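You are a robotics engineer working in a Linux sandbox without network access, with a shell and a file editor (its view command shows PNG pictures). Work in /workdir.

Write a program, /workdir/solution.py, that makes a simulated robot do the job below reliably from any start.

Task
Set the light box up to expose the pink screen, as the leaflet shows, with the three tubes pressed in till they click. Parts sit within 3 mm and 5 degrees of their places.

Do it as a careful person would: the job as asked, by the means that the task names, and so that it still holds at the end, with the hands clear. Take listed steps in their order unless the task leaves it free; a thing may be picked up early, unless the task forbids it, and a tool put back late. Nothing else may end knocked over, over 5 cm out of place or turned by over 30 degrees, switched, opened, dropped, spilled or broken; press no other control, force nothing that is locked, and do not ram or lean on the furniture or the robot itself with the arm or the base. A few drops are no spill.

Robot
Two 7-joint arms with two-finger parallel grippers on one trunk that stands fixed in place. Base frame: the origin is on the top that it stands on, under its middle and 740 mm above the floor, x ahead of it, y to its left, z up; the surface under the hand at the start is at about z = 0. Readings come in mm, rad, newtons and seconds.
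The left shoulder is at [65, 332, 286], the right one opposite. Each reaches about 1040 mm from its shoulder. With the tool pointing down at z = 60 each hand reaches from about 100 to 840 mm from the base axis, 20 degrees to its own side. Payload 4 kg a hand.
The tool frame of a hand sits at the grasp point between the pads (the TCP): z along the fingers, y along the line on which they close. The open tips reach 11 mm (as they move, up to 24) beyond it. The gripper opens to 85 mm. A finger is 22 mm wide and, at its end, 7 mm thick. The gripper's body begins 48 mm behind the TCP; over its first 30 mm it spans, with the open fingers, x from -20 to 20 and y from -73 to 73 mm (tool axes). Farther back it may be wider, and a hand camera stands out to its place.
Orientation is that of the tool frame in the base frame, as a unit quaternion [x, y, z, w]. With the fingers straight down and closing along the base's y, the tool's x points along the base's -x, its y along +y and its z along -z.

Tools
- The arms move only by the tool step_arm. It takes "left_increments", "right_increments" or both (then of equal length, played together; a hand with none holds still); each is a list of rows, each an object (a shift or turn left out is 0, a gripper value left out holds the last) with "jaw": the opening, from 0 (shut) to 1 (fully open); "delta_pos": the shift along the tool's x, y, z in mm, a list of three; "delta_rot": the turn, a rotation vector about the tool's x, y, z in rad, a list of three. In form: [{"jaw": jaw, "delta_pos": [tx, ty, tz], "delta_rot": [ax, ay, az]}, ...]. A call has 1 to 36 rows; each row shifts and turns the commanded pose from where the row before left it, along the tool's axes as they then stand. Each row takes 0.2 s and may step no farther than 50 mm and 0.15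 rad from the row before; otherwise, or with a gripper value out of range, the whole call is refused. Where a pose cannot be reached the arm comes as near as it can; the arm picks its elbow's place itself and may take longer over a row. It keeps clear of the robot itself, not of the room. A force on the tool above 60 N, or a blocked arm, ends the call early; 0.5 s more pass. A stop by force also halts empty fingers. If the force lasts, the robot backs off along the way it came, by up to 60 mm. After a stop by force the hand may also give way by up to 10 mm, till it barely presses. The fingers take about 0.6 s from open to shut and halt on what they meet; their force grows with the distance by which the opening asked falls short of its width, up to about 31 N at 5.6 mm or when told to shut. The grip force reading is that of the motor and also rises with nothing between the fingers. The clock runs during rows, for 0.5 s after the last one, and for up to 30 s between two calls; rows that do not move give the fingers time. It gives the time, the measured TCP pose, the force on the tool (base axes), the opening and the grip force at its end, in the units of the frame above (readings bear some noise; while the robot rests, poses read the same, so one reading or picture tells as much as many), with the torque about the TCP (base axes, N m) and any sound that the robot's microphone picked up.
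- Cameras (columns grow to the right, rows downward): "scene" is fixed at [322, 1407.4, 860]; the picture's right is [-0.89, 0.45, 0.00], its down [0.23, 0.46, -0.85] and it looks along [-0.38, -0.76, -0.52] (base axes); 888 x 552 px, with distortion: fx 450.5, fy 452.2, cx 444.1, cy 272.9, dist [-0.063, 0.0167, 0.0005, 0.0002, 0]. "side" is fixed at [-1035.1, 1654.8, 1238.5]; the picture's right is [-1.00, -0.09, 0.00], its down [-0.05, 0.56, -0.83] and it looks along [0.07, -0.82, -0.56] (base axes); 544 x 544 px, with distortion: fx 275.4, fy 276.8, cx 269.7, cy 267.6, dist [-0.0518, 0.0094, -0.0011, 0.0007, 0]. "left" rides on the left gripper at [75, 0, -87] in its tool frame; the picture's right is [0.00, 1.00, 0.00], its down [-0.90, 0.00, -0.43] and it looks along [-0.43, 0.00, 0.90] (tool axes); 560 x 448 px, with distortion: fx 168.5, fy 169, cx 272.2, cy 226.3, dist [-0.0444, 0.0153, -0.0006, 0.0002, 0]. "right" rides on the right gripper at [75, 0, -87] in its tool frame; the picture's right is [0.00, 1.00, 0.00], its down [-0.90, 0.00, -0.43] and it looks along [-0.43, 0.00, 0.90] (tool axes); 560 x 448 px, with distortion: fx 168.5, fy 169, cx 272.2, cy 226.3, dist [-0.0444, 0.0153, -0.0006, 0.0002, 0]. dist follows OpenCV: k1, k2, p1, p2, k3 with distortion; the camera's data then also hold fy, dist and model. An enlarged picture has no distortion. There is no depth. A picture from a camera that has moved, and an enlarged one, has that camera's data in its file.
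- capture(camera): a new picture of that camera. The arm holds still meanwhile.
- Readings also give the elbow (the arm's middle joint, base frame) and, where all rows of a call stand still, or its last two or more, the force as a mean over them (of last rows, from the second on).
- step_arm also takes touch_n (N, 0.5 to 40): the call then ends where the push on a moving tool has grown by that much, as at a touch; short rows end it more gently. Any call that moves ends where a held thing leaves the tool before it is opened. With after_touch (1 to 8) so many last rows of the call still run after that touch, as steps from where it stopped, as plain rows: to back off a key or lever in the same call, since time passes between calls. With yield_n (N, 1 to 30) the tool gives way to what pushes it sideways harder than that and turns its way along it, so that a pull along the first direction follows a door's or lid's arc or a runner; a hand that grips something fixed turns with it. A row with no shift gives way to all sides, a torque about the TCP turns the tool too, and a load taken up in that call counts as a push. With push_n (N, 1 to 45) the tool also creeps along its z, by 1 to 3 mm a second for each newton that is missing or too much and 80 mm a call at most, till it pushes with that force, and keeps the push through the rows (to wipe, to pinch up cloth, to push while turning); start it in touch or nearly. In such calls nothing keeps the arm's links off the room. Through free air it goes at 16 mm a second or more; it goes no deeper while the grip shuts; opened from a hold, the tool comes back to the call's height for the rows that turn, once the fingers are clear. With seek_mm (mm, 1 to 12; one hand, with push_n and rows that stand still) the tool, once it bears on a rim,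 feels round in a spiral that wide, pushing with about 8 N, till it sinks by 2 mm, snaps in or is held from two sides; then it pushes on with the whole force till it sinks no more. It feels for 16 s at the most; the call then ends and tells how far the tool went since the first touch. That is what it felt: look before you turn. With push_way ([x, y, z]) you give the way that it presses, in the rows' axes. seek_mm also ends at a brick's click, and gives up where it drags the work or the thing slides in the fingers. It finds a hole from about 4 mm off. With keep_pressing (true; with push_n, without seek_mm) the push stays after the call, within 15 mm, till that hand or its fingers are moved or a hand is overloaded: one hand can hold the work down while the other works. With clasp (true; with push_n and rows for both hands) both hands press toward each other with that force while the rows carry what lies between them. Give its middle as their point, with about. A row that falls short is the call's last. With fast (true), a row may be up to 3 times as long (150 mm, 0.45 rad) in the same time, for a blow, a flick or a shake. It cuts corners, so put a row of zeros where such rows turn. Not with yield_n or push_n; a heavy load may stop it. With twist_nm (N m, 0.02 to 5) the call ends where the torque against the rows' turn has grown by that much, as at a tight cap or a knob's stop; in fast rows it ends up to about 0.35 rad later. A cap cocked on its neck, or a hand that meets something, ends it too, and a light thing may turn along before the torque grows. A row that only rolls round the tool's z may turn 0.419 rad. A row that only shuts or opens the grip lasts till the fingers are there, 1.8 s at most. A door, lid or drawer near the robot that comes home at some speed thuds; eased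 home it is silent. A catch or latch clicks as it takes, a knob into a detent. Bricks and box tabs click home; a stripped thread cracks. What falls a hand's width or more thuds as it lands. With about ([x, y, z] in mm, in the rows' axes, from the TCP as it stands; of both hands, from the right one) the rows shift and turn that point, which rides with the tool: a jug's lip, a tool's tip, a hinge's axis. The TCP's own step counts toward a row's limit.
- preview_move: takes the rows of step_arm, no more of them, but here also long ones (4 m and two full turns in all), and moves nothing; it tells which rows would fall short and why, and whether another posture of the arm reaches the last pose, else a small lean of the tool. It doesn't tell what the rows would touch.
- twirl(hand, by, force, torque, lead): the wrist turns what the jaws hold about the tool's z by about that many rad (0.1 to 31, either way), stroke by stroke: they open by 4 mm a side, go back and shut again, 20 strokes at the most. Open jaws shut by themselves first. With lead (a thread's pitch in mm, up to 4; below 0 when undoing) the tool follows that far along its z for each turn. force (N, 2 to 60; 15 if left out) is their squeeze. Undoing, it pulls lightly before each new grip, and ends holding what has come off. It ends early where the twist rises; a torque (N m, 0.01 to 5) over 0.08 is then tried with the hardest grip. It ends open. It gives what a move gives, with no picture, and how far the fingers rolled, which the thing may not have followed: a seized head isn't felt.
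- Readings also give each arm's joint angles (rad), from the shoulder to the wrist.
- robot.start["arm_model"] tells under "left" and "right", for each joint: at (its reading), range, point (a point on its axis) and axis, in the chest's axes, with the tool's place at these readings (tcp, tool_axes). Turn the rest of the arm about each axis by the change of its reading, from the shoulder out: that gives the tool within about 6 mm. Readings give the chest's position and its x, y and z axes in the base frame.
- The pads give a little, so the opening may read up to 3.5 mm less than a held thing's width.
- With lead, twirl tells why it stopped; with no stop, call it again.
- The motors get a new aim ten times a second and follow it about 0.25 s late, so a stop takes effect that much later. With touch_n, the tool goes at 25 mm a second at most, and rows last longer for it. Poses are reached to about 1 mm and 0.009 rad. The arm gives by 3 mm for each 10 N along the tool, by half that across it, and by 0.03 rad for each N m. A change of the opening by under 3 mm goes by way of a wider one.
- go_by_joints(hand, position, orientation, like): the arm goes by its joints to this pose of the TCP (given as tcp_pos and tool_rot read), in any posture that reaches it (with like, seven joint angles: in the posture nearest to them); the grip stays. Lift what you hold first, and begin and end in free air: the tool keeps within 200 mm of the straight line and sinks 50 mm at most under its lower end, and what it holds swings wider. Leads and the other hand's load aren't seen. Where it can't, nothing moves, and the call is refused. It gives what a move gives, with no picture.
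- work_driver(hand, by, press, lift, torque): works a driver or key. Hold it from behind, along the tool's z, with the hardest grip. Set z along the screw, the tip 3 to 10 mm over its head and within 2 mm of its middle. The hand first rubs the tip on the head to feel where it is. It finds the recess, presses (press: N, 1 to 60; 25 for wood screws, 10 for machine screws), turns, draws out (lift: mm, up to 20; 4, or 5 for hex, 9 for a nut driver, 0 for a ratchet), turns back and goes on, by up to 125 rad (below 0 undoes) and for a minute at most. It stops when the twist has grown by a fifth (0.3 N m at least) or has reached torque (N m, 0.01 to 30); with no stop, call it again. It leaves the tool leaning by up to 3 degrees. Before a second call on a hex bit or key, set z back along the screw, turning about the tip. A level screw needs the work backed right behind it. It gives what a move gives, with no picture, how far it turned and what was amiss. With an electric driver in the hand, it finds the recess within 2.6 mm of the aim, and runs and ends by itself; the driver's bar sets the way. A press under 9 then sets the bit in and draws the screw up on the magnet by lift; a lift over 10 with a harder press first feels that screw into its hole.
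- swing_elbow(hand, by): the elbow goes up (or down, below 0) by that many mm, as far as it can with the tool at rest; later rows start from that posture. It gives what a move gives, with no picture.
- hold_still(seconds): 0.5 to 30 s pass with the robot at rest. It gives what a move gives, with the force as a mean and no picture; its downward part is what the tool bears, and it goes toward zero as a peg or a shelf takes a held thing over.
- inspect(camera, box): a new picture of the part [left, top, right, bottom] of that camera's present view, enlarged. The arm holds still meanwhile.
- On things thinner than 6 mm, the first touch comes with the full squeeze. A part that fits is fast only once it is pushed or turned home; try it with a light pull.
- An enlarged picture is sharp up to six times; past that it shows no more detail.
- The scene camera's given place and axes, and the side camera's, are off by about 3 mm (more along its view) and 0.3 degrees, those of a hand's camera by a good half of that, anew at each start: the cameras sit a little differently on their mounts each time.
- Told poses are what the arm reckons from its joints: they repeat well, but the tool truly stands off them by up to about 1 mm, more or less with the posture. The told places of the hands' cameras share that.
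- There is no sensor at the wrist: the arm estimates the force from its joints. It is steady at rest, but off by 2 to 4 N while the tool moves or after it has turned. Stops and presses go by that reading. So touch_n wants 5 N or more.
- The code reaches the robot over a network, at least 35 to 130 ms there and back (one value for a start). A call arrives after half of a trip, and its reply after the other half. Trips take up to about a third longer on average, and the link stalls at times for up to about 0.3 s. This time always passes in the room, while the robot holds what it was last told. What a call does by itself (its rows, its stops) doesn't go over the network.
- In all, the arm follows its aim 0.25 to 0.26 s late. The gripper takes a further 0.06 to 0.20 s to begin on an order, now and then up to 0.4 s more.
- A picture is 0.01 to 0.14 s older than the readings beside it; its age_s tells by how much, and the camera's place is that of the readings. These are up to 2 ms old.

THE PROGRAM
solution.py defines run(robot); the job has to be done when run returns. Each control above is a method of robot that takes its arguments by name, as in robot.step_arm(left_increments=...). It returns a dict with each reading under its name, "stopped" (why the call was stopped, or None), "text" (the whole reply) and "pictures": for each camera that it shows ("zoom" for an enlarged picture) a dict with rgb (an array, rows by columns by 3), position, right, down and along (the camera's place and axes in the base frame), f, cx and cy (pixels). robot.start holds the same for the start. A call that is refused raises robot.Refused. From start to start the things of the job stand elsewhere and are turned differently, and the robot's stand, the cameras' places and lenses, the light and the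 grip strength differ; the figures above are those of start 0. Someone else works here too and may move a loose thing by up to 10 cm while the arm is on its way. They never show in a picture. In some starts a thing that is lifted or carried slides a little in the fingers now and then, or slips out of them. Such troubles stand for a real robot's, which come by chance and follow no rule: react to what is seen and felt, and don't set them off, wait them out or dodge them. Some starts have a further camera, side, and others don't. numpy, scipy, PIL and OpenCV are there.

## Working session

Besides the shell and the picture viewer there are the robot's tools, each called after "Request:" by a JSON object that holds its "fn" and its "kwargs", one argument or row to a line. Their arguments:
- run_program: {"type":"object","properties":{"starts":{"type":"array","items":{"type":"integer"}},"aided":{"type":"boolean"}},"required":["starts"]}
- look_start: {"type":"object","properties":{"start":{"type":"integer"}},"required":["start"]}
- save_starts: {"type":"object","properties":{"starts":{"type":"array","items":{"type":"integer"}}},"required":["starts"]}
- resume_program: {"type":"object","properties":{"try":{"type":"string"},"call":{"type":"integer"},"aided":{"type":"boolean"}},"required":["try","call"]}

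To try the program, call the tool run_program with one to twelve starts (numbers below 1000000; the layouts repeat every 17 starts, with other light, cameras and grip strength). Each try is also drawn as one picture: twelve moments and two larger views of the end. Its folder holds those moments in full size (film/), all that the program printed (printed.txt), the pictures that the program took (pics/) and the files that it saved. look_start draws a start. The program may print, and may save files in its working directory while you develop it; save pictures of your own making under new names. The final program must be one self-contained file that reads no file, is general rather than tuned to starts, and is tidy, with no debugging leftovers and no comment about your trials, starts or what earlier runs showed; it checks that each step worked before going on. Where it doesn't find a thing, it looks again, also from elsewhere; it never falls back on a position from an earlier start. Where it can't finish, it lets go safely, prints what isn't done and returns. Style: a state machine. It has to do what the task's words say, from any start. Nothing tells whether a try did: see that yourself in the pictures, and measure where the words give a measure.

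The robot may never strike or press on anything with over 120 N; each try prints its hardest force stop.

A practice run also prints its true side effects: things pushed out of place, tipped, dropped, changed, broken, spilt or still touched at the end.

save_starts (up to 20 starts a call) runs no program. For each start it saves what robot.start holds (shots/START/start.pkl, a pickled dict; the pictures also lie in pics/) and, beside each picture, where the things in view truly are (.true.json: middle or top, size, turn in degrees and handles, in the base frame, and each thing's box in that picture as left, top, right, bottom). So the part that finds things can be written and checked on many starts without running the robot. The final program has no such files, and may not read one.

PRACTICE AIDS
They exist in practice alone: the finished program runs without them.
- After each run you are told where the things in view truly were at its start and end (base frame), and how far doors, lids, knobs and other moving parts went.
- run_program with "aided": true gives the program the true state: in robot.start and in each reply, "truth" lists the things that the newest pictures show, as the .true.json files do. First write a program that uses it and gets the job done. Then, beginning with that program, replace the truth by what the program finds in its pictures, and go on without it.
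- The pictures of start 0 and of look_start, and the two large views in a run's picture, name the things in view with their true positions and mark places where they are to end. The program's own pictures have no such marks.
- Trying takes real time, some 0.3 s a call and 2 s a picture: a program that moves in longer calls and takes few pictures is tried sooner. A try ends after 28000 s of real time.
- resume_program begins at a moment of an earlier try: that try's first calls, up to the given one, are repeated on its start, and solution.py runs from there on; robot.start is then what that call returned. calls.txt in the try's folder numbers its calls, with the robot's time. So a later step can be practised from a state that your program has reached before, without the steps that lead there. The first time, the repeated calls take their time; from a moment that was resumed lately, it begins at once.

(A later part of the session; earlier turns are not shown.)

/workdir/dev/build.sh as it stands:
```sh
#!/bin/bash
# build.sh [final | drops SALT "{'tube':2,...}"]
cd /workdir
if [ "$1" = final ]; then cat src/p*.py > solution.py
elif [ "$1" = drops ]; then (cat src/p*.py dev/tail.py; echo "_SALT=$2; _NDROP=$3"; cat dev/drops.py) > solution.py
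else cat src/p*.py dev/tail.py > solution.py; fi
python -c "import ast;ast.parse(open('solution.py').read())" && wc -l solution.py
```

```bash
cd /workdir; cat src/p6_job.py
```

```text
# ---------------------------------------------------------------- the job

# A step of the leaflet: the part, what it goes on, its seats there, and the height above a seat at which they first meet.
Step = namedtuple("Step", "shape base seats entry")
STEPS = [Step(TUBE, BOX, [shift(0, row, CLIP_HEIGHT) for row in CLIP_ROWS], 21.0),
         Step(GLASS, BOX, [shift(z=RIM)], PIN_TOP - RIM),
         Step(SCREEN, GLASS, [shift(z=PANE_TOP)], GLASS.top - PANE_TOP),
         Step(PAD, SCREEN, [shift(z=MESH_TOP)], SCREEN.top - MESH_TOP),
         Step(RING, PAD, [shift(x, 0, PAD_TOP) for x in (PEG_X, -PEG_X)], PEG_TOP - PAD_TOP)]
PARTS = [step.shape for step in STEPS]
BOARDS = [TUBE_BOARD, PAD_BOARD]

# For each thing: how many there are, the usual height of its origin, and how far a first guess at its pose may be off.
Sought = namedtuple("Sought", "count level spread")
SOUGHT = {BOX: Sought(1, 0, (3, 3, 1, 0.3, 0.3, 2)),
          GLASS: Sought(1, 6, (3, 3, 4, 2, 2, 2)),
          SCREEN: Sought(1, 6, (3, 3, 4, 2.5, 2.5, 2)),
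          PAD: Sought(1, 5, (3, 3, 4, 3.5, 3.5, 3)),
          TUBE: Sought(3, 12, (3, 3, 4, 0, 4, 3)),
          RING: Sought(2, 4, (4, 4, 4, 12, 12, 0)),
          PAD_BOARD: Sought(1, 0, (4, 4, 0.3, 0, 0, 2)),
          TUBE_BOARD: Sought(1, 0, (4, 4, 0.3, 0, 0, 2)),
          LEAFLET: Sought(1, 0, (8, 8, 0.3, 0, 0, 2))}
BELIEVABLE, SURE = 0.25, 0.42         # scores
MOST_SETBACKS = 15

HIGH = 250.0                          # from this height on, a hand may go by its joints
PARKS = {"left": pointing_down(80, 545, 340, np.pi), "right": pointing_down(80, -545, 340, np.pi)}


def survey_poses(hand, visit):
    """Where a hand looks from; each further visit is from other places."""
    side = 1 if hand == "left" else -1
    x, y, z = ((350, 0, 290), (290, 60, 290), (420, -60, 290))[visit % 3]
    along = [pointing_down(x, side * (y + offset), z, -side * np.pi / 2) for offset in (20, 220, 420)]
    return along + [pointing_down(x - 90, side * (y + 130), z, np.pi)]


def flipped(ring_pose):
    return ring_pose @ shift(z=RING.top) @ turn(X, np.pi)


def tidied(shape, pose):
    """A measured pose with a tube's roll taken out, a ring's top upward, and not sunk into the table."""
    pose = rolled_upright(pose) if shape is TUBE else flipped(pose) if shape is RING and pose[2, 2] < -0.3 else pose
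    return raised(pose, max(0, -0.7 - apply(pose, shape.skin)[:, 2].min()))


def search(shape, views, area, others, level, guesses=()):
    """The shape's believable poses in the area, the best first, that are not taken up by its twins or the box."""
    count, _, spread = SOUGHT[shape]
    poses = likely_poses(shape, views, area, level, 2 + 2 * count)
    poses += [pose @ turn(Z, np.pi) for pose in poses if shape in (BOX, GLASS)]
    found = [confirm(Thing(shape, pose), views, spread, others) for pose in [*guesses, *poses]]
    kept = []
    for thing in sorted(found, key=lambda thing: -thing.score):
        points = apply(thing.pose, shape.skin)
        solids = [other for other in kept + others if other.shape in (shape, BOX)]
        if thing.score > BELIEVABLE and all(solid.distance(points).min() > -3.5 for solid in solids):
            kept.append(Thing(shape, tidied(shape, thing.pose), thing.score))
    return kept


def search_boards(views, others):
    """The two boards, which look much alike: the best pair that lies apart, else the best one."""
    found = [search(shape, views, TABLE_AREA, others, 0) for shape in BOARDS]
    choices = [[a, b] for a, b in itertools.product(*found) if gap_between(a.pose, b.pose)[0] > 200]
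    choices += [boards[:1] for boards in found]
    return max(choices, key=lambda boards: sum(thing.score for thing in boards))


def misfit(shape, pose, seat):
    """How far a part is from a seat: sideways and in height (mm), and in angle (degrees)."""
    local = inverse(seat) @ pose
    if shape is RING:
        angle = tilt_of(local)
    elif shape is TUBE:
        angle = np.arccos(min(1.0, abs(local[0, 0])))
    else:
        angle = min(gap_between(alike, local)[1] for alike in alike_poses(shape, np.eye(4)))
    return np.hypot(local[0, 3], local[1, 3]), abs(local[2, 3]), np.degrees(angle)


def lies_on(part, box):
    points = apply(inverse(box.pose) @ part.pose, part.shape.supports)
    return np.all(np.abs(points[:, :2]) < BOX.bounds[:2, 1] - 5, axis=1).any()


def sits_in(part, seat):
    limits = {TUBE: (3.0, 5.0, 4.0), RING: (3.0, 3.0, 5.0)}.get(part.shape, (3.0, 3.0, 2.0))
    return bool(np.all(np.less(misfit(part.shape, part.pose, seat), limits)))


class Job:
    """The state machine. Each state is a method that gives the next state, or None at the end."""

    def __init__(self, robot):
        self.arms = {hand: Arm(robot, hand) for hand in HANDS}
        self.arm = self.arms["right"]
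        self.things = [Thing(STAND, np.eye(4))]
        self.seated = {}              # part -> index of its seat
        self.setbacks = 0             # since the last part was seated
        self.surveys = 0
        self.tubes_redone = False
        self.shunned = []             # the (hand, tool pose) of each grip tried since then
        self.step = STEPS[0]
        self.part = self.plan = None
        self.staging = False          # whether the part goes to the table instead of its seat
        self.held = None              # the held part in the tool frame
        self.pinched = None           # the part's point that was between the fingertips when they shut
        self.rest_push = 0.0          # the force reading while the held part touches nothing
        self.tries = 0                # at seating the held part

    def run(self):
        state = self.survey
        while state and self.setbacks < MOST_SETBACKS:
            try:
                state = state()
            except Trouble as trouble:
                print(f"{state.__name__}: {trouble}")
                self.setbacks += 1
                state = self.recover
        self.finish()

    # ---- what is known

    def all_of(self, shape):
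        return [thing for thing in self.things if thing.shape is shape]

    def others(self, *things):
        return [thing for thing in self.things if thing not in things]

    def seated_of(self, shape):
        return [seat for part, seat in self.seated.items() if part.shape is shape]

    @property
    def base(self):
        return self.all_of(self.step.base)[0]

    @property
    def stack(self):
        return self.all_of(BOX) + list(self.seated)

    def move_stack(self, base_pose):
        """Takes the base to lie at that pose, with all that is fitted under and in it."""
        change = base_pose @ inverse(self.base.pose)
        for thing in self.stack:
            thing.pose = change @ thing.pose

    def free_seats(self):
        taken = self.seated_of(self.step.shape)
        return {index: self.base.pose @ seat for index, seat in enumerate(self.step.seats) if index not in taken}

    def find_again(self, thing, views):
        """A thing's pose, sought at and around its last place; None if it is not in sight."""
        reach = 125 + np.hypot(*thing.shape.bounds[:2, 1])
        area = [(middle - reach, middle + reach) for middle in thing.position[:2]]
        for found in search(thing.shape, views, area, self.others(thing), thing.position[2], [thing.pose]):
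            if found.score > SURE or gap_between(found.pose, thing.pose)[0] < 12:
                return min(alike_poses(thing.shape, found.pose), key=lambda pose: gap_between(pose, thing.pose)[1])
        return None

    def find_all(self, shape, views, before):
        """The things of that shape not yet in place, given all things as they were last known.

        A thing that a later step needs may just be covered, and is then taken to lie where it lay.
        Any other is also sought where it may have fallen, and gets the score 0 if it is not found.
        """
        count = SOUGHT[shape].count - len(self.all_of(shape))
        known = [thing for thing in before if thing.shape is shape and thing not in self.things]
        guesses = [thing.pose for thing in known]
        found = search(shape, views, TABLE_AREA, self.things, SOUGHT[shape].level, guesses) if count else []
        sure = [thing for thing in found if thing.score > SURE]
        lost = [thing for thing in known if all(gap_between(thing.pose, other.pose)[0] > 12 for other in sure)]
        if known and shape is not self.step.shape and all(thing.score for thing in lost):
            return (sure + lost)[:count]
        if lost and shape in PARTS:
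            for thing in lost:
                rest = [other for other in before if other.score and other is not thing]
                guesses += fallen_poses(shape, views, thing.position, rest)
            found = search(shape, views, TABLE_AREA, self.things, SOUGHT[shape].level, guesses)
        unseen = [thing.pose for thing in lost] + [shift(300, 0, 0)] * count
        return (found + [Thing(shape, pose, 0.0) for pose in unseen])[:count]

    def plan_for(self, part, seats):
        """How to move the part to a seat or, when staging, to a free place. A ring on its side has two tops."""
        others = self.others(part)
        goals = staging_goals(part, others) if self.staging else seats
        plan = plan_move(part, goals, others, self.arm.hand, self.shunned)
        if plan is None and part.shape is RING and tilt_of(part.pose) > 1:
            part.pose = flipped(part.pose)
            plan = plan_move(part, goals, others, self.arm.hand, self.shunned)
        return plan

    def holds_part(self):
        return self.held is not None and -5 < self.arm.width - self.plan.grip.width < 3

    def measure_held(self, views):
        """Measures how the part lies in the fingers, between whose pads it can slide and turn; tells if it could."""
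        arm, held = self.arm, self.held
        if not self.holds_part():
            raise Trouble(f"the {held.shape.name} has left the fingers")
        guess = Thing(held.shape, arm.pose @ held.pose)
        pivot = inverse(held.pose) @ shift(z=finger_reach(arm.width) - 6)
        sag, swivel = {GLASS: (1.2, 0.3), SCREEN: (0.7, 0.3), PAD: (0.4, 1.0)}.get(held.shape, (0.4, 0.4))
        steady, slid = (fit(guess, views, spread, self.stack, pivot=pivot) for spread in (
            (1, 0.4, 1, sag, 1.5, swivel), (4, 0.4, 4, sag, 6, swivel * (4 if held.shape is PAD else 1))))
        hanging = apply(inverse(arm.pose) @ slid.pose, self.pinched)[2] > finger_reach(arm.width) - 3.5
        best = slid if hanging and slid.score > steady.score + 0.05 else steady
        self.part.pose = best.pose if best.score > BELIEVABLE else guess.pose
        held.pose = inverse(arm.pose) @ self.part.pose
        return best.score > BELIEVABLE

    # ---- moving

    def rise(self, arm):
        """Takes an empty hand up to where it may go by its joints."""
        if arm.pose[2, 3] < HIGH - 10:
            arm.follow([self.high_over(arm.hand, arm.pose)])

    def high_over(self, hand, tool):
        """The pose from which a hand comes down to that one: straight behind it, or else straight over it."""
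        height = max(0, HIGH - tool[2, 3])
        poses = [backed_off(tool, height / max(-tool[2, 2], 0.5)), raised(tool, height)]
        return max(poses, key=lambda pose: (strain(hand, pose) < np.inf) + (hand_room(pose, 85, self.things) > 0))

    def park(self, arm):
        if not arm.parked:
            self.rise(arm)
            arm.jump(PARKS[arm.hand])
            arm.parked = True

    def take_up(self, hand):
        """Makes that hand the working one, with the other out of its way."""
        for arm in self.arms.values():
            if arm.hand != hand:
                self.park(arm)
        self.arm = self.arms[hand]

    def travel(self, goal):
        """Takes the empty working hand to goal: a short way directly, a long one from above."""
        arm = self.arm
        near = np.all(np.less(gap_between(arm.pose, goal), (150, 0.8)))
        poses = route(arm.hand, arm.pose, goal, arm.width, self.things) if near else None
        if poses is None:
            self.rise(arm)
            arm.jump(self.high_over(arm.hand, goal))
        arm.go(*poses or [goal])

    def vantage(self, tool):
        """A pose behind and beside that one, from which the camera sees the place from another side."""
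        poses = [backed_off(tool, back) @ shift(y=aside) for back in (120, 90) for aside in (55, -55)]
        usable = [pose for pose in poses if hand_room(pose, self.arm.width, self.things) > 10]
        return min(usable + [backed_off(tool, HOVER)], key=lambda pose: round(min(strain(self.arm.hand, pose), 99) / 2))

    def look_twice(self, tool):
        """Measures the part from two places behind that tool pose; tells whether it lay as expected."""
        part, expected, looks = self.part, self.part.pose, []
        for pose in (self.vantage(tool), backed_off(tool, 45), None):
            if pose is not None:
                self.travel(pose)
                looks.append(self.arm.look(outline(part) if looks else None))
            seen = self.find_again(part, sum(looks, []) if pose is None else looks[-1])
            if seen is None:
                raise Trouble(f"the {part.shape.name} is not in sight")
            if pose is None or gap_between(seen, expected)[0] > 12:
                part.pose = seen
                break
        return np.all(np.less(gap_between(part.pose, expected), (8, 0.25)))

    def tool_over(self, goal, height):
        return raised(tool_for(self.held.shape, goal, inverse(self.held.pose)), height)

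    def carry_to(self, goal, height):
        arm = self.arm
        poses = route(arm.hand, arm.pose, self.tool_over(goal, height), arm.width, self.others(self.part), self.held)
        if poses is None:
            raise Trouble(f"no way to carry the {self.part.shape.name}")
        arm.go(*poses)

    def let_go(self):
        """Opens the fingers a little, with no load on them."""
        arm = self.arm
        arm.ease(self.rest_push + (0 if self.part.shape is TUBE else 3))
        self.part.pose = tidied(self.part.shape, arm.pose @ self.held.pose)
        self.held = None
        arm.set_jaws(max(arm.width, self.plan.grip.width) + 9)

    def draw_back(self):
        self.arm.follow([backed_off(self.arm.aim, 24)], step=6)
        self.arm.follow([backed_off(self.arm.aim, HOVER - 24)])

    # ---- states

    def survey(self):
        """Looks over the whole table with both hands and finds the things not yet in place."""
        views = []
        for hand in sorted(HANDS, key=lambda hand: hand != self.arm.hand):
            self.take_up(hand)
            arm = self.arm
            self.rise(arm)
            arm.set_jaws(85)
            shots = []
            for pose in survey_poses(hand, self.surveys):
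                arm.jump(pose)
                shots.append((arm.picture(), arm.pose))
            arm.mount = calibrate_mount([picture for picture, _ in shots])
            views += [View(picture, tool, arm.mount, arm.width) for picture, tool in shots]
        self.surveys += 1
        before, self.things = self.things, self.all_of(STAND) + (self.stack if self.seated else [])
        base_pose = self.find_again(self.base, views) if self.seated else None
        if base_pose is not None:
            self.move_stack(base_pose)
        for shape in [BOX, LEAFLET] + PARTS[1:-1] + [TUBE, RING]:
            self.things += self.find_all(shape, views, before)
        self.things += search_boards(views, self.things)
        missing = [thing.shape.name for thing in self.things if not thing.score and thing.shape is not LEAFLET]
        self.things = [thing for thing in self.things if thing.score or thing.shape is not LEAFLET]
        if missing:
            raise Trouble("not found: " + ", ".join(missing))
        return self.choose

    def choose(self):
        """Picks the next part by the leaflet's order, first one that lies on the box, and plans how to move it."""
        clicked_in = sum(arm.clicks for arm in self.arms.values())
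        if clicked_in < len(self.seated) and not self.seated_of(GLASS) and not self.tubes_redone:
            print("choose: a tube has popped out of its clips")
            self.seated, self.tubes_redone = {}, True
        steps = [step for step in STEPS if set(self.all_of(step.shape)) - set(self.seated)]
        if not steps:
            return None
        self.step = steps[0]
        loose = [part for part in self.all_of(self.step.shape) if part not in self.seated]
        loose = [part for part in loose if lies_on(part, self.stack[0])] or loose
        seats = [(0.01 * index, pose) for index, seat in self.free_seats().items()
                 for pose in alike_poses(self.step.shape, seat)]
        for self.staging in (False, True):
            plans = [(self.plan_for(part, seats), part) for part in loose]
            plans = [(plan, part) for plan, part in plans if plan]
            if plans:
                self.plan, self.part = min(plans, key=lambda pair: pair[0].cost)
                return self.sight_pins if self.part.shape is GLASS and not self.staging else self.approach
        self.part = loose[0]
        return self.push

    def sight_pins(self):
        """Measures the box with the hand that is to bring the glass, which will hide it."""
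        box, plan = self.base, self.plan
        self.take_up(plan.hand)
        self.arm.set_jaws(85)
        tool, views = plan.goal @ plan.grip.pose, []
        for pose in (self.vantage(raised(tool, 30)), backed_off(tool, HOVER)):
            self.travel(pose)
            views += self.arm.look(outline(box))
        ways = [fit(Thing(BOX, box.pose @ turn(Z, yaw)), views, SOUGHT[BOX].spread, self.others(box)) for yaw in (0, np.pi)]
        if max(way.score for way in ways) < 0.35:
            raise Trouble("the light box cannot be made out")
        if ways[1].score > ways[0].score:
            box.pose = ways[1].pose
            self.setbacks += 1
            return self.choose
        self.plan = plan._replace(goal=ways[0].pose @ inverse(box.pose) @ plan.goal)
        self.move_stack(ways[0].pose)
        return self.approach

    def push(self):
        """Slides a tube that no grip can reach along its length."""
        part = self.part
        push = plan_push(part, self.others(part)) if part.shape is TUBE else None
        if push is None:
            raise Trouble(f"no way to get at the {part.shape.name}")
        hand, start, end = push
        self.take_up(hand)
        arm, planned_for = self.arm, part.position
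        self.setbacks += 1
        arm.set_jaws(85)
        if not self.look_twice(shift(*(part.position - start[:3, 3]) * (1, 1, 0)) @ raised(start, 45)):
            return self.choose
        start, end = (shift(*(part.position - planned_for) * (1, 1, 0)) @ pose for pose in (start, end))
        arm.set_jaws(0)
        self.travel(backed_off(start, HOVER))
        arm.go(backed_off(start, 32), within=0.9)
        if arm.feel(start) > 4:
            raise Trouble("the fingers met something beside the tube")
        arm.feel(end, 8)
        part.pose = shift(*(arm.pose[:3, 3] - start[:3, 3]) * (1, 1, 0)) @ part.pose
        arm.follow([blend(arm.aim, start, 3 / max(gap_between(arm.aim, start)[0], 3))])
        self.draw_back()
        return self.choose

    def approach(self):
        """Brings the open hand over the part and makes sure of where the part lies."""
        part, grip = self.part, self.plan.grip
        self.take_up(self.plan.hand)
        self.arm.set_jaws(grip.opening)
        self.shunned.append((self.plan.hand, part.pose @ grip.pose))
        as_expected = self.look_twice(part.pose @ grip.pose)
        if as_expected and visit_cost(self.arm.hand, part.pose @ grip.pose, grip.opening - 2, self.things, LIFT) < np.inf:
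            return self.grip
        self.shunned.pop()
        self.setbacks += 0.5
        return self.choose

    def grip(self):
        """Lowers the fingers round the part, shuts them and lifts it."""
        arm, part, grip = self.arm, self.part, self.plan.grip
        tool = part.pose @ grip.pose
        arm.go(backed_off(tool, 32), within=0.9)
        left = arm.feel(tool)
        if left > 2.5:
            raise Trouble(f"the fingers met something {left:.0f} mm before their place")
        arm.set_jaws(0)
        if not -5 < arm.width - grip.width < 3:
            raise Trouble(f"the fingers shut to {arm.width:.1f} mm, not {grip.width:.0f}")
        in_hand = inverse(arm.pose) @ part.pose
        in_hand[1, 3] = inverse(grip.pose)[1, 3]
        self.held, self.tries = Thing(part.shape, in_hand), 0
        self.pinched = apply(inverse(in_hand), finger_reach(grip.width) * Z)
        arm.follow([raised(arm.aim, LIFT)], step=6)
        return self.carry

    def carry(self):
        """Carries the part low over the table to above its place."""
        self.measure_held(self.arm.look())
        self.carry_to(self.plan.goal, 25 if self.staging else self.step.entry + 22)
        return self.put_down if self.staging else self.align

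    def put_down(self):
        """Sets the part down on the table to grip it anew."""
        self.measure_held(self.arm.look())
        self.rest_push = self.arm.push
        self.arm.feel(self.tool_over(self.plan.goal, -BOARD_TOP))
        self.let_go()
        self.draw_back()
        self.setbacks += 1
        return self.choose

    def align(self):
        """Lines the part up just over its seat, measuring both in the same pictures."""
        arm, base = self.arm, self.base
        seat = inverse(base.pose) @ self.plan.goal
        for look in range(5):
            held = Thing(self.held.shape, arm.pose @ self.held.pose)
            views = arm.look(np.r_[outline(held), outline(base)] if look else None)
            if not self.measure_held(views):
                raise Trouble(f"the {held.shape.name} cannot be made out in the fingers")
            seen = fit(base, views, (2, 2, 0.7, 0.25, 0.25, 0.5), self.others(base))
            if seen.score < 0.3:
                raise Trouble(f"the {base.shape.name} cannot be made out")
            if self.part.shape is not GLASS:
                self.move_stack(seen.pose)
            self.plan = self.plan._replace(goal=base.pose @ seat)
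            over = self.tool_over(self.plan.goal, self.step.entry + 5)
            distance, angle = gap_between(arm.pose, over)
            arm.go(over, within=1.0)
            if look and distance < 2 and angle < 0.025:
                return self.seat
        raise Trouble(f"the {self.part.shape.name} does not come to rest in the fingers")

    def seat(self):
        """Lowers the part till its seat bears it."""
        arm, part, goal = self.arm, self.part, self.plan.goal
        self.rest_push, arm.clicked = arm.push, False
        self.tries += 1
        arm.feel(self.tool_over(goal, -5), 14 if part.shape is TUBE else 7)
        self.measure_held(arm.look())
        if arm.clicked and part.shape is TUBE or misfit(part.shape, part.pose, goal)[1] < 2.5:
            return self.release
        if self.tries >= 4:
            raise Trouble(f"the {part.shape.name} does not go in")
        print(f"seat: the {part.shape.name} stopped short of its seat")
        arm.follow([raised(arm.aim, goal[2, 3] + self.step.entry + 15 - part.position[2])], step=6)
        return self.align

    def release(self):
        """Lets go of the seated part; a tube has to have clicked and to stay so."""
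        self.let_go()
        return self.press if self.part.shape is TUBE and not self.arm.clicked else self.check

    def press(self):
        """Takes the tube in its clips again and presses it down."""
        arm = self.arm
        self.tries += 1
        if self.tries > 7:
            raise Trouble("the tube does not click in")
        self.rest_push = arm.push
        arm.set_jaws(0)
        self.held = Thing(TUBE, inverse(arm.pose) @ self.part.pose)
        arm.press(12 + 3 * self.tries)
        return self.release

    def check(self):
        """Sees whether the part sits in its place."""
        arm, part, base = self.arm, self.part, self.base
        self.draw_back()
        arm.set_jaws(85)
        views = arm.look(np.r_[outline(part), outline(base)])
        self.move_stack(fit(base, views, (1, 1, 0.7, 0.25, 0.25, 0.4), self.others(base)).pose)
        seen = fit(part, views, np.multiply(SOUGHT[part.shape].spread, 0.4), self.others(part))
        part.pose = seen.pose
        for index, seat in self.free_seats().items():
            if seen.score > 0.3 and sits_in(part, seat) and (arm.clicked or part.shape is not TUBE):
                self.seated[part], self.setbacks, self.shunned = index, 0, []
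                print(f"the {part.shape.name} is in place")
                return self.choose
        raise Trouble(f"the {part.shape.name} does not sit right")

    def recover(self):
        """Empties the hand and takes it clear, to begin anew from a look over the table."""
        arm = self.arm
        arm.rest()
        if self.holds_part():
            self.put_back()
        elif self.held:
            self.part.pose, self.held = arm.pose @ self.held.pose, None
        elif arm.reading("grip_force") > 10:
            arm.set_jaws(arm.width + 9)
        self.draw_back()
        return self.survey

    def put_back(self):
        """Lays the held part down on a free place nearby, or else right below."""
        arm, part, others = self.arm, self.part, self.others(self.part)
        try:
            arm.follow([raised(arm.aim, 25)], step=6)
            part.pose = arm.pose @ self.held.pose
            _, place = best_goal(arm.hand, part, self.plan.grip, staging_goals(part, others), others, np.inf)
            if place is not None:
                self.carry_to(place, 25)
        except Trouble as trouble:
            print(f"put_back: {trouble}")
        self.rest_push = arm.push
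        arm.feel(raised(arm.aim, 15 - arm.aim[2, 3]))
        self.let_go()

    def finish(self):
        """Takes both hands clear and tells what is not done."""
        for action in [self.recover] * bool(self.held) + [partial(self.park, arm) for arm in self.arms.values()]:
            try:
                action()
            except Trouble as trouble:
                print(f"finish: {trouble}")
        undone = [shape.name for shape in PARTS for _ in range(SOUGHT[shape].count - len(self.seated_of(shape)))]
        print("not done: " + ", ".join(undone) if undone else "the light box is set up")


def run(robot):
    Job(robot).run()
```

```bash
cd /workdir; cat src/p5_arm.py src/p4_planning.py
```

```text
# ---------------------------------------------------------------- one arm

GIVE = 0.3                            # mm that a pressing hand gives for each newton


class Arm:
    """Moves one hand, works its gripper and takes pictures with its camera."""

    def __init__(self, robot, hand):
        self.robot, self.hand = robot, hand
        self.mount = NOMINAL_MOUNT
        self.parked = False
        self.reply = robot.start
        self.aim = self.pose          # the commanded pose, as well as it is known
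        self.clicked = False          # whether a click was heard, and no pop since
        self.clicks = 0               # all clicks heard, less the pops

    def reading(self, name):
        return self.reply[f"{self.hand}_{name}"]

    @property
    def pose(self):
        return make_pose(Rotation.from_quat(self.reading("tool_rot")).as_matrix(), self.reading("tcp_pos"))

    @property
    def width(self):
        return self.reading("width")

    @property
    def push(self):
        """The upward force on the tool."""
        return self.reading("contact_force")[2]

    def ask(self, control, **arguments):
        """The reply of one of the robot's controls, with note taken of the sounds in it."""
        try:
            reply = getattr(self.robot, control)(**arguments)
        except self.robot.Refused as refusal:
            raise Trouble(f"{control} was refused: {refusal}") from refusal
        heard = " ".join(line for line in reply["text"].splitlines() if line.startswith("heard"))
        for sound in re.findall("snap|click|pop", heard):
            self.clicked = sound != "pop"
            self.clicks += 1 if self.clicked else -1
        return reply

    def call(self, control, **arguments):
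        """Runs a control that gives readings; tells why it was stopped, if it was."""
        self.reply = self.ask(control, **arguments)
        if self.reply["stopped"]:
            self.aim = self.pose
        return self.reply["stopped"]

    def rest(self):
        self.call("hold_still", seconds=0.5)

    def follow(self, poses, step=25.0, **guard):
        """Leads the tool through the poses; tells whether a guard's touch ended that early."""
        aims = [self.aim]
        for pose in poses:
            distance, angle = gap_between(aims[-1], pose)
            count = int(np.ceil(max(distance / step, angle / 0.14) - 1e-3))
            aims += [blend(aims[-1], pose, (k + 1) / count) for k in range(count)]
        rows = [{"delta_pos": apply(inverse(a), b[:3, 3]).tolist(), "delta_rot": rotation_between(a, b).tolist()}
                for a, b in zip(aims, aims[1:])]
        self.parked = False
        for first in range(0, len(rows), 36):
            increments = {f"{self.hand}_increments": rows[first:first + 36]}
            if len(poses) > 2 and "fall short" in self.ask("preview_move", **increments)["text"]:
                raise Trouble(f"the {self.hand} arm cannot follow that way")
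            stopped = self.call("step_arm", **increments, **guard)
            if stopped and guard and "as much as was asked" in stopped:
                return True
            if stopped:
                raise Trouble(stopped)
            self.aim = aims[min(first + 36, len(rows))]
        return False

    def go(self, *poses, within=1.5):
        """Moves through free air and makes sure that the tool arrives at the last pose.

        Small misses are mostly the joints' play, so they are only partly corrected.
        """
        for way in [poses] + [poses[-1:]] * 3:
            self.follow(way)
            distance, angle = gap_between(self.pose, poses[-1])
            self.aim = blend(self.aim, self.pose, 0.4 if distance < 2 and angle < 0.02 else 1)
            if distance < within and angle < within / 100 or distance > 25 or angle > 0.2:
                break
        if distance > 3 or angle > 0.03:
            raise Trouble(f"the {self.hand} hand fell {distance:.0f} mm and {np.degrees(angle):.0f} degrees short")

    def feel(self, goal, force=6.0):
        """Moves slowly toward goal till the push grows by that force; gives the way that is left."""
        self.follow([goal], step=3.0, touch_n=force)
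        return gap_between(self.pose, goal)[0]

    def press(self, force):
        """Presses down with about that force, and takes it off again."""
        aim, height = self.aim, self.pose[2, 3]
        self.follow([raised(aim, -GIVE * force)], step=2)
        self.follow([raised(aim, self.pose[2, 3] - height)])

    def ease(self, rest_push):
        """Draws back till the tool no longer presses on what is under it."""
        for _ in range(3):
            if self.push - rest_push > 2.5:
                self.follow([raised(self.aim, GIVE * min(self.push - rest_push, 30))])

    def jump(self, goal):
        """Goes by the joints to a pose high over the table, with the elbow up."""
        joints = posture(self.hand, goal)
        self.parked = False
        stopped = self.call("go_by_joints", hand=self.hand, position=goal[:3, 3].tolist(),
                            orientation=Rotation.from_matrix(goal[:3, :3]).as_quat().tolist(),
                            **({} if joints is None else {"like": joints.tolist()}))
        self.aim = self.pose
        if stopped or gap_between(self.pose, goal)[0] > 8:
            raise Trouble(stopped or f"the {self.hand} hand was held up on its way")

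    def set_jaws(self, opening):
        if abs(opening - self.width) > 1 or opening == 0:
            self.call("step_arm", **{f"{self.hand}_increments": [{"jaw": float(np.clip(opening / 85, 0, 1))}] * 2})

    def picture(self):
        self.rest()
        return self.ask("capture", camera=self.hand)["pictures"][self.hand]

    def look(self, closely_at=None):
        """A view from where the hand is, and an enlarged one of the points closely_at if given."""
        views = [View(self.picture(), self.pose, self.mount, self.width)]
        points = [] if closely_at is None else closely_at[views[0].shows(closely_at)]
        if len(points):
            pixels = views[0].pixels(points)
            low, high = (pixels.min(0) - 14).clip(0), np.minimum(pixels.max(0) + 14, views[0].rgb.shape[1::-1])
            zoom = self.ask("inspect", camera=self.hand, box=[int(value) for value in (*low, *high)])
            views.append(View(zoom["pictures"]["zoom"], self.pose, self.mount, self.width))
        return views


# ---------------------------------------------------------------- reach and clearance

def posture(hand, tool):
    """The arm's joint angles for that tool pose with the elbow up, or None if out of reach."""
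    side = 1 if hand == "left" else -1
    wrist = apply(tool, -309.5 * Z) - (60, side * 330, 286)
    span, heading = np.linalg.norm(wrist), np.arctan2(wrist[1], wrist[0])
    if not 255 < span < 718:
        return None
    elbow = np.arccos((span ** 2 - 420 ** 2 - 314 ** 2) / (2 * 420 * 314))
    shoulder = np.arccos(wrist[2] / span) - np.arctan2(314 * np.sin(elbow), 420 + 314 * np.cos(elbow))
    rest = (turn(Z, heading) @ turn(Y, shoulder + elbow))[:3, :3].T @ tool[:3, :3]
    return np.array([-side * heading, shoulder, 0, elbow, side * np.arctan2(rest[1, 2], rest[0, 2]),
                     np.arccos(rest[2, 2].clip(-1, 1)), side * np.arctan2(-rest[2, 1], rest[2, 0])])


def strain(hand, tool):
    """How awkward that pose is for the arm: 0 with all joints free, infinite at their limits."""
    joints = posture(hand, tool)
    if joints is None:
        return np.inf
    nearness = np.array([ramp(abs(joints[0]), 1.7, 2.6), ramp(joints[3], 2.25, 2.5), ramp(joints[3], 0.9, 0.3),
                         ramp(abs(joints[4]), 1.0, 2.4), ramp(joints[5], 0.45, 0.12), ramp(joints[5], 1.7, 2.0),
                         ramp(abs(joints[6]), 2.3, 2.85)])
    return np.inf if nearness.max() >= 1 else 2 * (nearness ** 2).sum()


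@lru_cache(maxsize=64)
def hand_points(opening):
    """Points all over the hand and wrist in the tool frame, and the room that each needs."""
    tip = finger_reach(opening)
    camera_parts = [((-56, -33), (-17, 17), (-122, -85)), ((40, 99), (-20, 20), (-140, -82)),
                    ((0, 80), (-46, 46), (-165, -140))]
    points = np.concatenate([grid(*block, step=4.5 if block[2][1] > tip - 10 else 13)
                             for block in gripper_blocks(opening) + camera_parts])
    wrist = -np.arange(125, 340, 20)[:, None] * Z
    room = np.r_[np.minimum(0.8 + 0.05 * (tip - points[:, 2]), 6), np.full(len(wrist), 48)]
    return np.r_[points, wrist], room


def room_around(points, things, needed=0.0):
    """The least room that these points have to spare over the table and beside the things."""
    gaps = [points[:, 2]] + [thing.distance(points) for thing in things]
    return float((np.min(gaps, 0) - needed).min())


def hand_room(tool, opening, things):
    points, room = hand_points(round(opening))
    return room_around(apply(tool, points), things, room)


def raised(pose, height):
    return shift(z=height) @ pose


def backed_off(tool, distance):
    return tool @ shift(z=-distance)


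def sweep(start, goal, long_way, timing, bulge):
    """Poses from start to goal; the tool turns about the vertical the short or the long way."""
    *_, z, w = Rotation.from_matrix(goal[:3, :3] @ start[:3, :3].T).as_quat(canonical=True)
    yaw = 2 * np.arctan2(z, w)
    yaw -= np.copysign(2 * np.pi, yaw) * long_way
    unturned = turn(Z, -yaw) @ goal
    distance, angle = gap_between(start, goal)
    poses = []
    for share in np.linspace(0, 1, int(max((distance + bulge) / 20, max(angle, abs(yaw)) / 0.1)) + 2):
        turned = np.interp(share, (0, 0.5, 1), (0, timing, 1))
        pose = turn(Z, yaw * turned) @ blend(start, unturned, turned)
        pose[:3, 3] = start[:3, 3] + share * (goal[:3, 3] - start[:3, 3]) + bulge * np.sin(np.pi * share) * X
        poses.append(pose)
    return poses


def route(hand, start, goal, opening, things, load=None):
    """Poses that lead the hand to goal, low but well clear of all things, or None.

    load is the held thing in the tool frame. Near the ends, less room is asked where they have less.
    """
    def room(tool):
        spare = hand_room(tool, opening, things)
        return spare if load is None else min(spare, room_around(apply(tool @ load.pose, load.shape.skin), things))

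    def clear(tool):
        eased = [spare - 2 + 0.1 * np.linalg.norm(tool[:2, 3] - end[:2, 3]) for end, spare in at_ends]
        return room(tool) > min(12.0, *eased)

    at_ends = [(start, room(start)), (goal, room(goal))]
    for extra in (0, 25, 50, 80, 120, 170):
        ends = [raised(pose, max(0, min(start[2, 3], goal[2, 3]) + extra - pose[2, 3])) for pose in (start, goal)]
        for bulge, timing, long_way in itertools.product((0, 80, 170, -70), (0.5, 0.1, 0.9), (0, 1)):
            poses = sweep(*ends, long_way, timing, bulge)
            if all(strain(hand, pose) < np.inf for pose in poses[2:]) and all(map(clear, poses)):
                return poses + [goal]
    return None


# ---------------------------------------------------------------- grips

Grip = namedtuple("Grip", "cost pose width opening")
Plan = namedtuple("Plan", "cost hand grip goal")
HOVER, LIFT = 70.0, 30.0


def grip_at(cost, point, yaw, depth, width, gap, pitch=0, roll=0):
    """A grip whose fingertips end depth beyond a point of the part; angles in degrees."""
    pose = (shift(*point) @ turn(Z, np.radians(yaw)) @ turn(Y, np.radians(180 + pitch)) @ turn(X, np.radians(roll))
            @ shift(z=depth - finger_reach(width)))
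    return Grip(cost + (pitch / 16) ** 2 + (roll / 10) ** 2, pose, width, width + 2 * gap)


def deepest(depth, pitch):
    """The depth at which a leaning fingertip's lower corner goes that deep."""
    return (depth - 11 * abs(np.sin(np.radians(pitch)))) / np.cos(np.radians(pitch))


@lru_cache(maxsize=None)
def grips_for(shape):
    """The ways to hold a part, the best first."""
    gaps = ((8, 0), (3.5, 1))
    if shape is TUBE:
        grips = [grip_at((x / 22) ** 2 + 0.8 * (5.5 - depth) + extra, (x, 0, 0), yaw, deepest(depth, pitch), 15, gap, pitch, roll)
                 for x in (0, 12, -12, 24, -24, 38, -38, 52, -52, 64, -64) for yaw in (0, 180) for depth in (5.5, 3)
                 for pitch in (0, 12, -12, 24, -24, 38, -38) for roll in (0, 12, -12) for gap, extra in gaps]
    elif shape is RING:
        grips = [grip_at(0.2 * (11 - depth) + extra, (0, 0, 17), yaw, deepest(depth, pitch), 42, gap, pitch)
                 for yaw in range(0, 360, 15) for depth in (11, 4) for pitch in range(-60, 61, 15)
                 for gap, extra in gaps]
    elif shape is PAD:
        grips = [grip_at(0.3 * (1 - side * np.cos(np.radians(yaw))) + extra, (side * PEG_X, 0, PEG_TOP - 15), yaw,
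                         deepest(17, pitch), 15.4, gap, pitch)
                 for side in (1, -1) for yaw in range(0, 360, 30) for pitch in range(-45, 46, 15) for gap, extra in gaps]
    else:
        bar, width, depth = (79, 12, 9.7) if shape is GLASS else (61.5, 20, 11.3)
        grips = [grip_at((x / 12) ** 2 + extra + 0.5 * (shape is GLASS and side < 0), (x, side * bar, shape.top), yaw,
                         deepest(depth, pitch), width, gap, pitch)
                 for side in (1, -1) for yaw in (0, 180) for x in (0, 12, -12, 25, -25)
                 for pitch in (0, 12, -12, 24, -24) for gap, extra in gaps]
    return sorted(grips, key=lambda grip: grip.cost)


def rolled_upright(pose, down=-Z):
    """A tube's pose rolled about its length so that its z is as opposed to down as it can be."""
    side = unit(np.cross(pose[:3, 0], down))
    return make_pose(np.stack([pose[:3, 0], side, np.cross(pose[:3, 0], side)], 1), pose[:3, 3])


def alike_poses(shape, pose):
    """The poses in which the part lies just as it does at pose."""
    yaws = range(0, 360, 30) if shape is RING else (0,) if shape in (GLASS, BOX) else (0, 180)
    return [pose @ turn(Z, np.radians(yaw)) for yaw in yaws]


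def tool_for(shape, goal, grip_pose):
    """The tool's pose that brings a part held so to goal; a tube is rolled till the tool stands upright."""
    if shape is TUBE:
        goal = goal @ inverse(rolled_upright(np.eye(4), grip_pose[:3, 2]))
    return goal @ grip_pose


def visit_cost(hand, tool, opening, things, rises):
    """How awkward it is to come to that tool pose and to leave it; infinite if the hand cannot."""
    poses = [tool, backed_off(tool, HOVER), raised(tool, rises)]
    cost = max(strain(hand, pose) for pose in poses)
    if cost == np.inf:
        return cost
    for pose in poses + [raised(tool, rises / 2)]:
        if hand_room(pose, opening, things) < 0:
            return np.inf
    beside = min(hand_room(raised(tool, 2) @ shift(*way), opening, things) for way in (2 * X + 2 * Y, -2 * X - 2 * Y))
    return cost + 1.5 * (beside < 0)


def best_goal(hand, part, grip, goals, things, budget):
    """The cheapest (cost, pose) within the budget of the goals to which the part can be carried in that grip."""
    best = (budget, None)
    lifted, load = raised(part.pose @ grip.pose, LIFT), Thing(part.shape, inverse(grip.pose))
    for cost, goal in goals:
        tool = tool_for(part.shape, goal, grip.pose)
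        cost += visit_cost(hand, tool, grip.width + 8, things, HOVER) if cost < best[0] else 0
        if cost < best[0] and route(hand, lifted, raised(tool, HOVER), grip.width, things, load):
            best = (cost, goal)
    return best


def plan_move(part, goals, others, ready=None, shunned=()):
    """The best hand, grip and goal for moving the part to one of the (cost, pose) goals, or None.

    The ready hand is preferred. Grips near a shunned (hand, tool pose), where something went wrong, cost more.
    """
    best = Plan(np.inf, None, None, None)
    for grip in grips_for(part.shape):
        if grip.cost >= best.cost:
            break
        tool = part.pose @ grip.pose
        alike = [hand for hand, pose in shunned if np.all(np.less(gap_between(tool, pose), (20, 0.5)))]
        for hand, side in zip(HANDS, (1, -1)):
            cost = grip.cost + 1.5 * alike.count(hand) + 0.4 * (hand != ready) + max(0, -side * tool[1, 3] / 300)
            cost += visit_cost(hand, tool, grip.opening, [part, *others], LIFT) if cost < best.cost else 0
            if cost < best.cost - 0.05:
                extra, goal = best_goal(hand, part, grip, goals, others, best.cost - cost)
                best = best if goal is None else Plan(cost + extra, hand, grip, goal)
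    return best if best.hand else None


def staging_goals(part, others):
    """(cost, pose) places near the box, on the table or a board, where the part can be put down."""
    heights = relief(others)
    near, around = (cv2.dilate(heights, np.ones((size, size))) for size in (13, 41))
    box = next(thing for thing in others if thing.shape is BOX)
    goals = []
    for x, y, yaw in itertools.product(range(170, 500, 30), range(-330, 331, 30), range(0, 360, 45)):
        pose = shift(x, box.position[1] + y) @ turn(Z, np.radians(yaw))
        cells = cells_of(apply(pose, part.shape.supports))
        uneven = np.ptp(heights[cells]) > 2
        if near[cells].max() < BOARD_TOP + 2 and not (uneven and part.shape in (TUBE, RING)):
            cost = gap_between(pose, part.pose)[0] / 300 + 2 * uneven + 2 * (around[cells].max() > BOARD_TOP + 2)
            goals.append((cost, raised(pose, heights[cells].max() - part.shape.bounds[2, 0])))
    return sorted(goals, key=lambda goal: goal[0])[:80]


def grip_cost(part, others):
    """The cost of the best grip that a hand has room for."""
    return next((grip.cost for grip in grips_for(part.shape) for hand in HANDS
                 if visit_cost(hand, part.pose @ grip.pose, grip.opening, [part, *others], LIFT) < np.inf), 40)


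def plan_push(tube, others):
    """(hand, start, end) of the best push with shut fingers that slides a hemmed-in tube along its length."""
    flat = shift(*tube.position) @ turn(Z, yaw_of(tube.pose))
    tall = [thing for thing in others if thing.shape not in (TUBE_BOARD, PAD_BOARD)]
    best = (np.inf, None)
    for way, length in itertools.product((1, -1), (40, 80, 120, 160)):
        slide = [shift(*(share * way * length * flat[:3, 0])) for share in np.linspace(0, 1, 7)]
        if min(thing.distance(apply(step @ tube.pose, TUBE.skin)).min() for step in slide for thing in tall) < -1.5:
            continue
        afterwards = length / 40 + grip_cost(Thing(TUBE, slide[-1] @ tube.pose), others)
        for hand, yaw, aside, roll in itertools.product(HANDS, (0, 90, 180, 270), (0, 5, -5, 9, -9), (0, 10, -10)):
            behind = TUBE.bounds[0, 1] + (16 if yaw % 180 == 0 else 18)
            start = flat @ turn(X, np.radians(roll)) @ grip_at(0, (-way * behind, aside, 0), yaw, 3, 0, 0).pose
            cost = afterwards + abs(aside) / 5 + abs(roll) / 10 + (yaw % 180 > 0)
            if cost < best[0]:
                cost += max(visit_cost(hand, step @ start, 0, others, LIFT) for step in slide)
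                best = min(best, (cost, (hand, start, slide[-1] @ start)), key=lambda pair: pair[0])
    return best[1]
```

```bash
cd /workdir; dev/build.sh; cat dev/tail.py; cat dev/drops.py; cat dev/sum.py; nproc
```

```text
1766 solution.py


# ======== DEV ONLY
import pickle as _pk, time as _time, sys as _sys
np.set_printoptions(suppress=True,precision=1,linewidth=200)
_LOG=open('log.txt','w'); _T0=_time.process_time(); _JOB=[None]; _NV=[0]; _FITS=[]
def _log(*a): print(*a,file=_LOG,flush=True)
def _d(t): return f'{t.shape.name} {t.position} yaw {np.degrees(yaw_of(t.pose)):.1f} tilt {np.degrees(tilt_of(t.pose) if t.shape is not TUBE else np.arcsin(t.pose[2,0])):.1f} sc {t.score:.2f}'
_vi=View.__init__
def _v(self,picture,tool,mount,opening=None):
    _vi(self,picture,tool,mount,opening); self.id=None
    if opening is not None:
        self.id=_NV[0]; _NV[0]+=1; p=dict(picture); p['rgb']=cv2.imencode('.png',p['rgb'])[1]; _pk.dump((p,tool,mount,opening),open(f'v{self.id:03d}.pkl','wb'))
View.__init__=_v
_fit=fit
def fit(thing,views,spread,others=(),**kw):
    r=_fit(thing,views,spread,others,**kw); who=_sys._getframe(1).f_code.co_name
    if who not in('confirm','calibrate_mount'):
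        who=who.replace('<genexpr>','held').replace('<listcomp>','pins')
        dd=inverse(thing.pose)@r.pose
        _log(f'   fit#{len(_FITS)} {who} v{[v.id for v in views]}',_d(r),'d',dd[:3,3],np.degrees(rotation_between(thing.pose,r.pose)))
        _rec(thing,r,views,spread,others)
    return r
def _nm(sh): return 'tube board' if sh is TUBE_BOARD else 'pad board' if sh is PAD_BOARD else sh.name
def _rec(a,r,views,spread,others):
    _FITS.append((_nm(a.shape),a.pose.copy(),r.pose.copy(),[v.id for v in views],spread,[(_nm(o.shape),o.pose.copy()) for o in others])); _pk.dump(_FITS,open('fits.pkl','wb'))
_search=search
def search(shape,views,area,others,levels,guesses=(),**k):
    if not views: return []
    r=_search(shape,views,area,others,levels,guesses,**k)
    _log(f'   search#{len(_FITS)} {_nm(shape)} v{views[0].id}-{views[-1].id}:',' | '.join(_d(t)[len(shape.name):] for t in r[:SOUGHT[shape].count+1]))
    g=Thing(shape,guesses[0] if len(guesses) else np.eye(4)); _rec(g,r[0] if r else g,views,SOUGHT[shape].spread,others); return r
_call=Arm.call
def _c(self,control,**kw):
    r=_call(self,control,**kw)
    if control!='hold_still' or 'heard' in self.reply['text']:
        rows=kw.get(self.hand+'_increments',[]); q=self.reading('joint angles')
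        _log(f"  {self.reply['t']:.1f} {self.hand[0]} {control[:4]} {len(rows)}{'J' if rows and 'jaw' in rows[0] else ''}{' T%g'%kw['touch_n'] if 'touch_n' in kw else ''} {self.reading('tcp_pos')} F{self.reading('contact_force')} w{self.width} q3={q[2]:.1f} q7={q[6]:.1f} e{self.reading('elbow')[2]:.0f}",('TOUCH' if 'as much as was asked' in (r or '') else (r or '')[:200]),*[l for l in self.reply['text'].splitlines() if l.startswith('heard')])
    return r
Arm.call=_c
def _wrap(n):
    f=getattr(Job,n)
    def g(self):
        _log(f'== {n} {self.part.shape.name if self.part else ""} cpu {_time.process_time()-_T0:.0f}')
        try: r=f(self)
        except Trouble as e: _log('!! TROUBLE',e); raise
        if n=='choose' and self.plan and r:
            p=self.plan; z=p.grip.pose[:3,2]; _log('   plan',_d(self.part),p.hand,f'cost {p.cost:.1f} at',p.grip.pose[:3,3]+24*z,f'lean {np.degrees(np.arccos(-z[2])):.0f} open {p.grip.opening}','staging' if self.staging else '',p.goal[:3,3])
        if n in('seat','check') and self.plan: _log('   misfit',np.round(misfit(self.part.shape,self.part.pose,self.plan.goal),2))
        return r
    g.__name__=n; setattr(Job,n,g)
for _n in 'survey choose push approach grip carry put_down align seat release check recover finish press sight_pins withdraw look_around'.split():
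    if hasattr(Job,_n): _wrap(_n)
_TRUE={}
_ask=Arm.ask
def _a(self,control,**kw):
    r=_ask(self,control,**kw)
    if control=='capture' and r.get('truth'):
        t=r['truth']; t=t['things'] if isinstance(t,dict) else t
        for x in t: _TRUE.setdefault(x['name'],{})[tuple(x['centre'])]=x
    return r
Arm.ask=_a
_sv=Job.survey
def _s(self):
    _TRUE.clear()
    try: return _sv(self)
    finally:
        key={'tube':'lamp tube','film glass':'framed film glass','screen':'coated screen','pad':'pressure pad','ring':'ring weight'}[self.step.shape.name]
        if _TRUE: _log('   TRUE',[(x['centre'],x['yaw'],x['tilt']) for x in _TRUE.get(key,{}).values()])
        _log('   BELIEF',[(apply(t.pose,t.shape.bounds.mean(1)).round().tolist(),round(np.degrees(yaw_of(t.pose))),round(np.degrees(tilt_of(t.pose))),round(float(t.score),2)) for t in self.all_of(self.step.shape) if t not in self.seated])
        _pk.dump(([(_nm(t.shape),t.pose,t.score,self.seated.get(t)) for t in self.things],self.step.shape.name),open(f'world{self.surveys:02d}.pkl','wb'))
_s.__name__='survey'; Job.survey=_s

# ======== DEV ONLY: forced drops
_DROP={'row':None,'done':[]}; _RNG=[None]
_carry_to=Job.carry_to
def _ct(self,goal,height):
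    arm=self.arm; sh=self.part.shape
    if _RNG[0] is None: _RNG[0]=np.random.default_rng(int(abs(np.array(arm.robot.start['left_tcp_pos'])).sum()*10)+_SALT)
    if _sys._getframe(1).f_code.co_name=='carry' and not self.staging and _DROP['done'].count(sh.name)<_NDROP.get(sh.name,0):
        poses=route(arm.hand,arm.pose,self.tool_over(goal,height),arm.width,self.others(self.part),self.held)
        if poses:
            box=self.stack[0]
            def out(p):
                c=apply(inverse(box.pose)@p@self.held.pose,sh.middle); return max(abs(c[0])-120,abs(c[1])-85)
            o=np.array([out(p) for p in poses]); w=0.15+((o<50)&(o>-45)); w[:1]=0
            k=_RNG[0].choice(len(poses),p=w/w.sum()); _DROP['done'].append(sh.name)
            arm.follow(poses[:max(k-8,1)])
            aims=[arm.aim]+poses[max(k-8,1):k+2]
            rows=[{"delta_pos":apply(inverse(a),b[:3,3]).tolist(),"delta_rot":rotation_between(a,b).tolist()} for a,b in zip(aims,aims[1:])]
            rows=[r for r in rows if np.linalg.norm(r['delta_pos'])<49 and np.linalg.norm(r['delta_rot'])<0.149] or [{}]
            rows[max(len(rows)-3,0)]['jaw']=min((arm.width+16)/85,1)
            arm.call('step_arm',**{arm.hand+'_increments':rows}); arm.aim=arm.pose
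            raise Trouble(f'FORCED DROP {sh.name} out={o[k]:.0f}')
    return _carry_to(self,goal,height)
Job.carry_to=_ct
"""sum.py RUN : one-line digests of each start's log"""
import sys,glob,re
for d in sorted(glob.glob(f'/workdir/runs/{sys.argv[1]}_start*'),key=lambda d:int(d.split('start')[-1])):
    L=open(d+'/log.txt').read().splitlines(); out=[]
    e=min([int(m) for l in L for m in re.findall(r' e(\d+)',l)] or [0])
    F=max([max(abs(float(x)) for x in m.split(',')) for l in L for m in re.findall(r'F\[([^\]]*)\]',l)] or [0])
    st=[l.split()[1] for l in L if l.startswith('==')]
    print(d.split('/')[-1],f'elbow>={e} F<={F}',{k:st.count(k) for k in ('survey','choose','push','put_down','align','press')},L[-1].split()[0])
    for i,l in enumerate(L):
        if 'TROUBLE' in l or 'stopped' in l or ('heard' in l and not re.search('heard: (snap|pop)$',l)): print('    ',i+1,l.strip()[:200])
2
```

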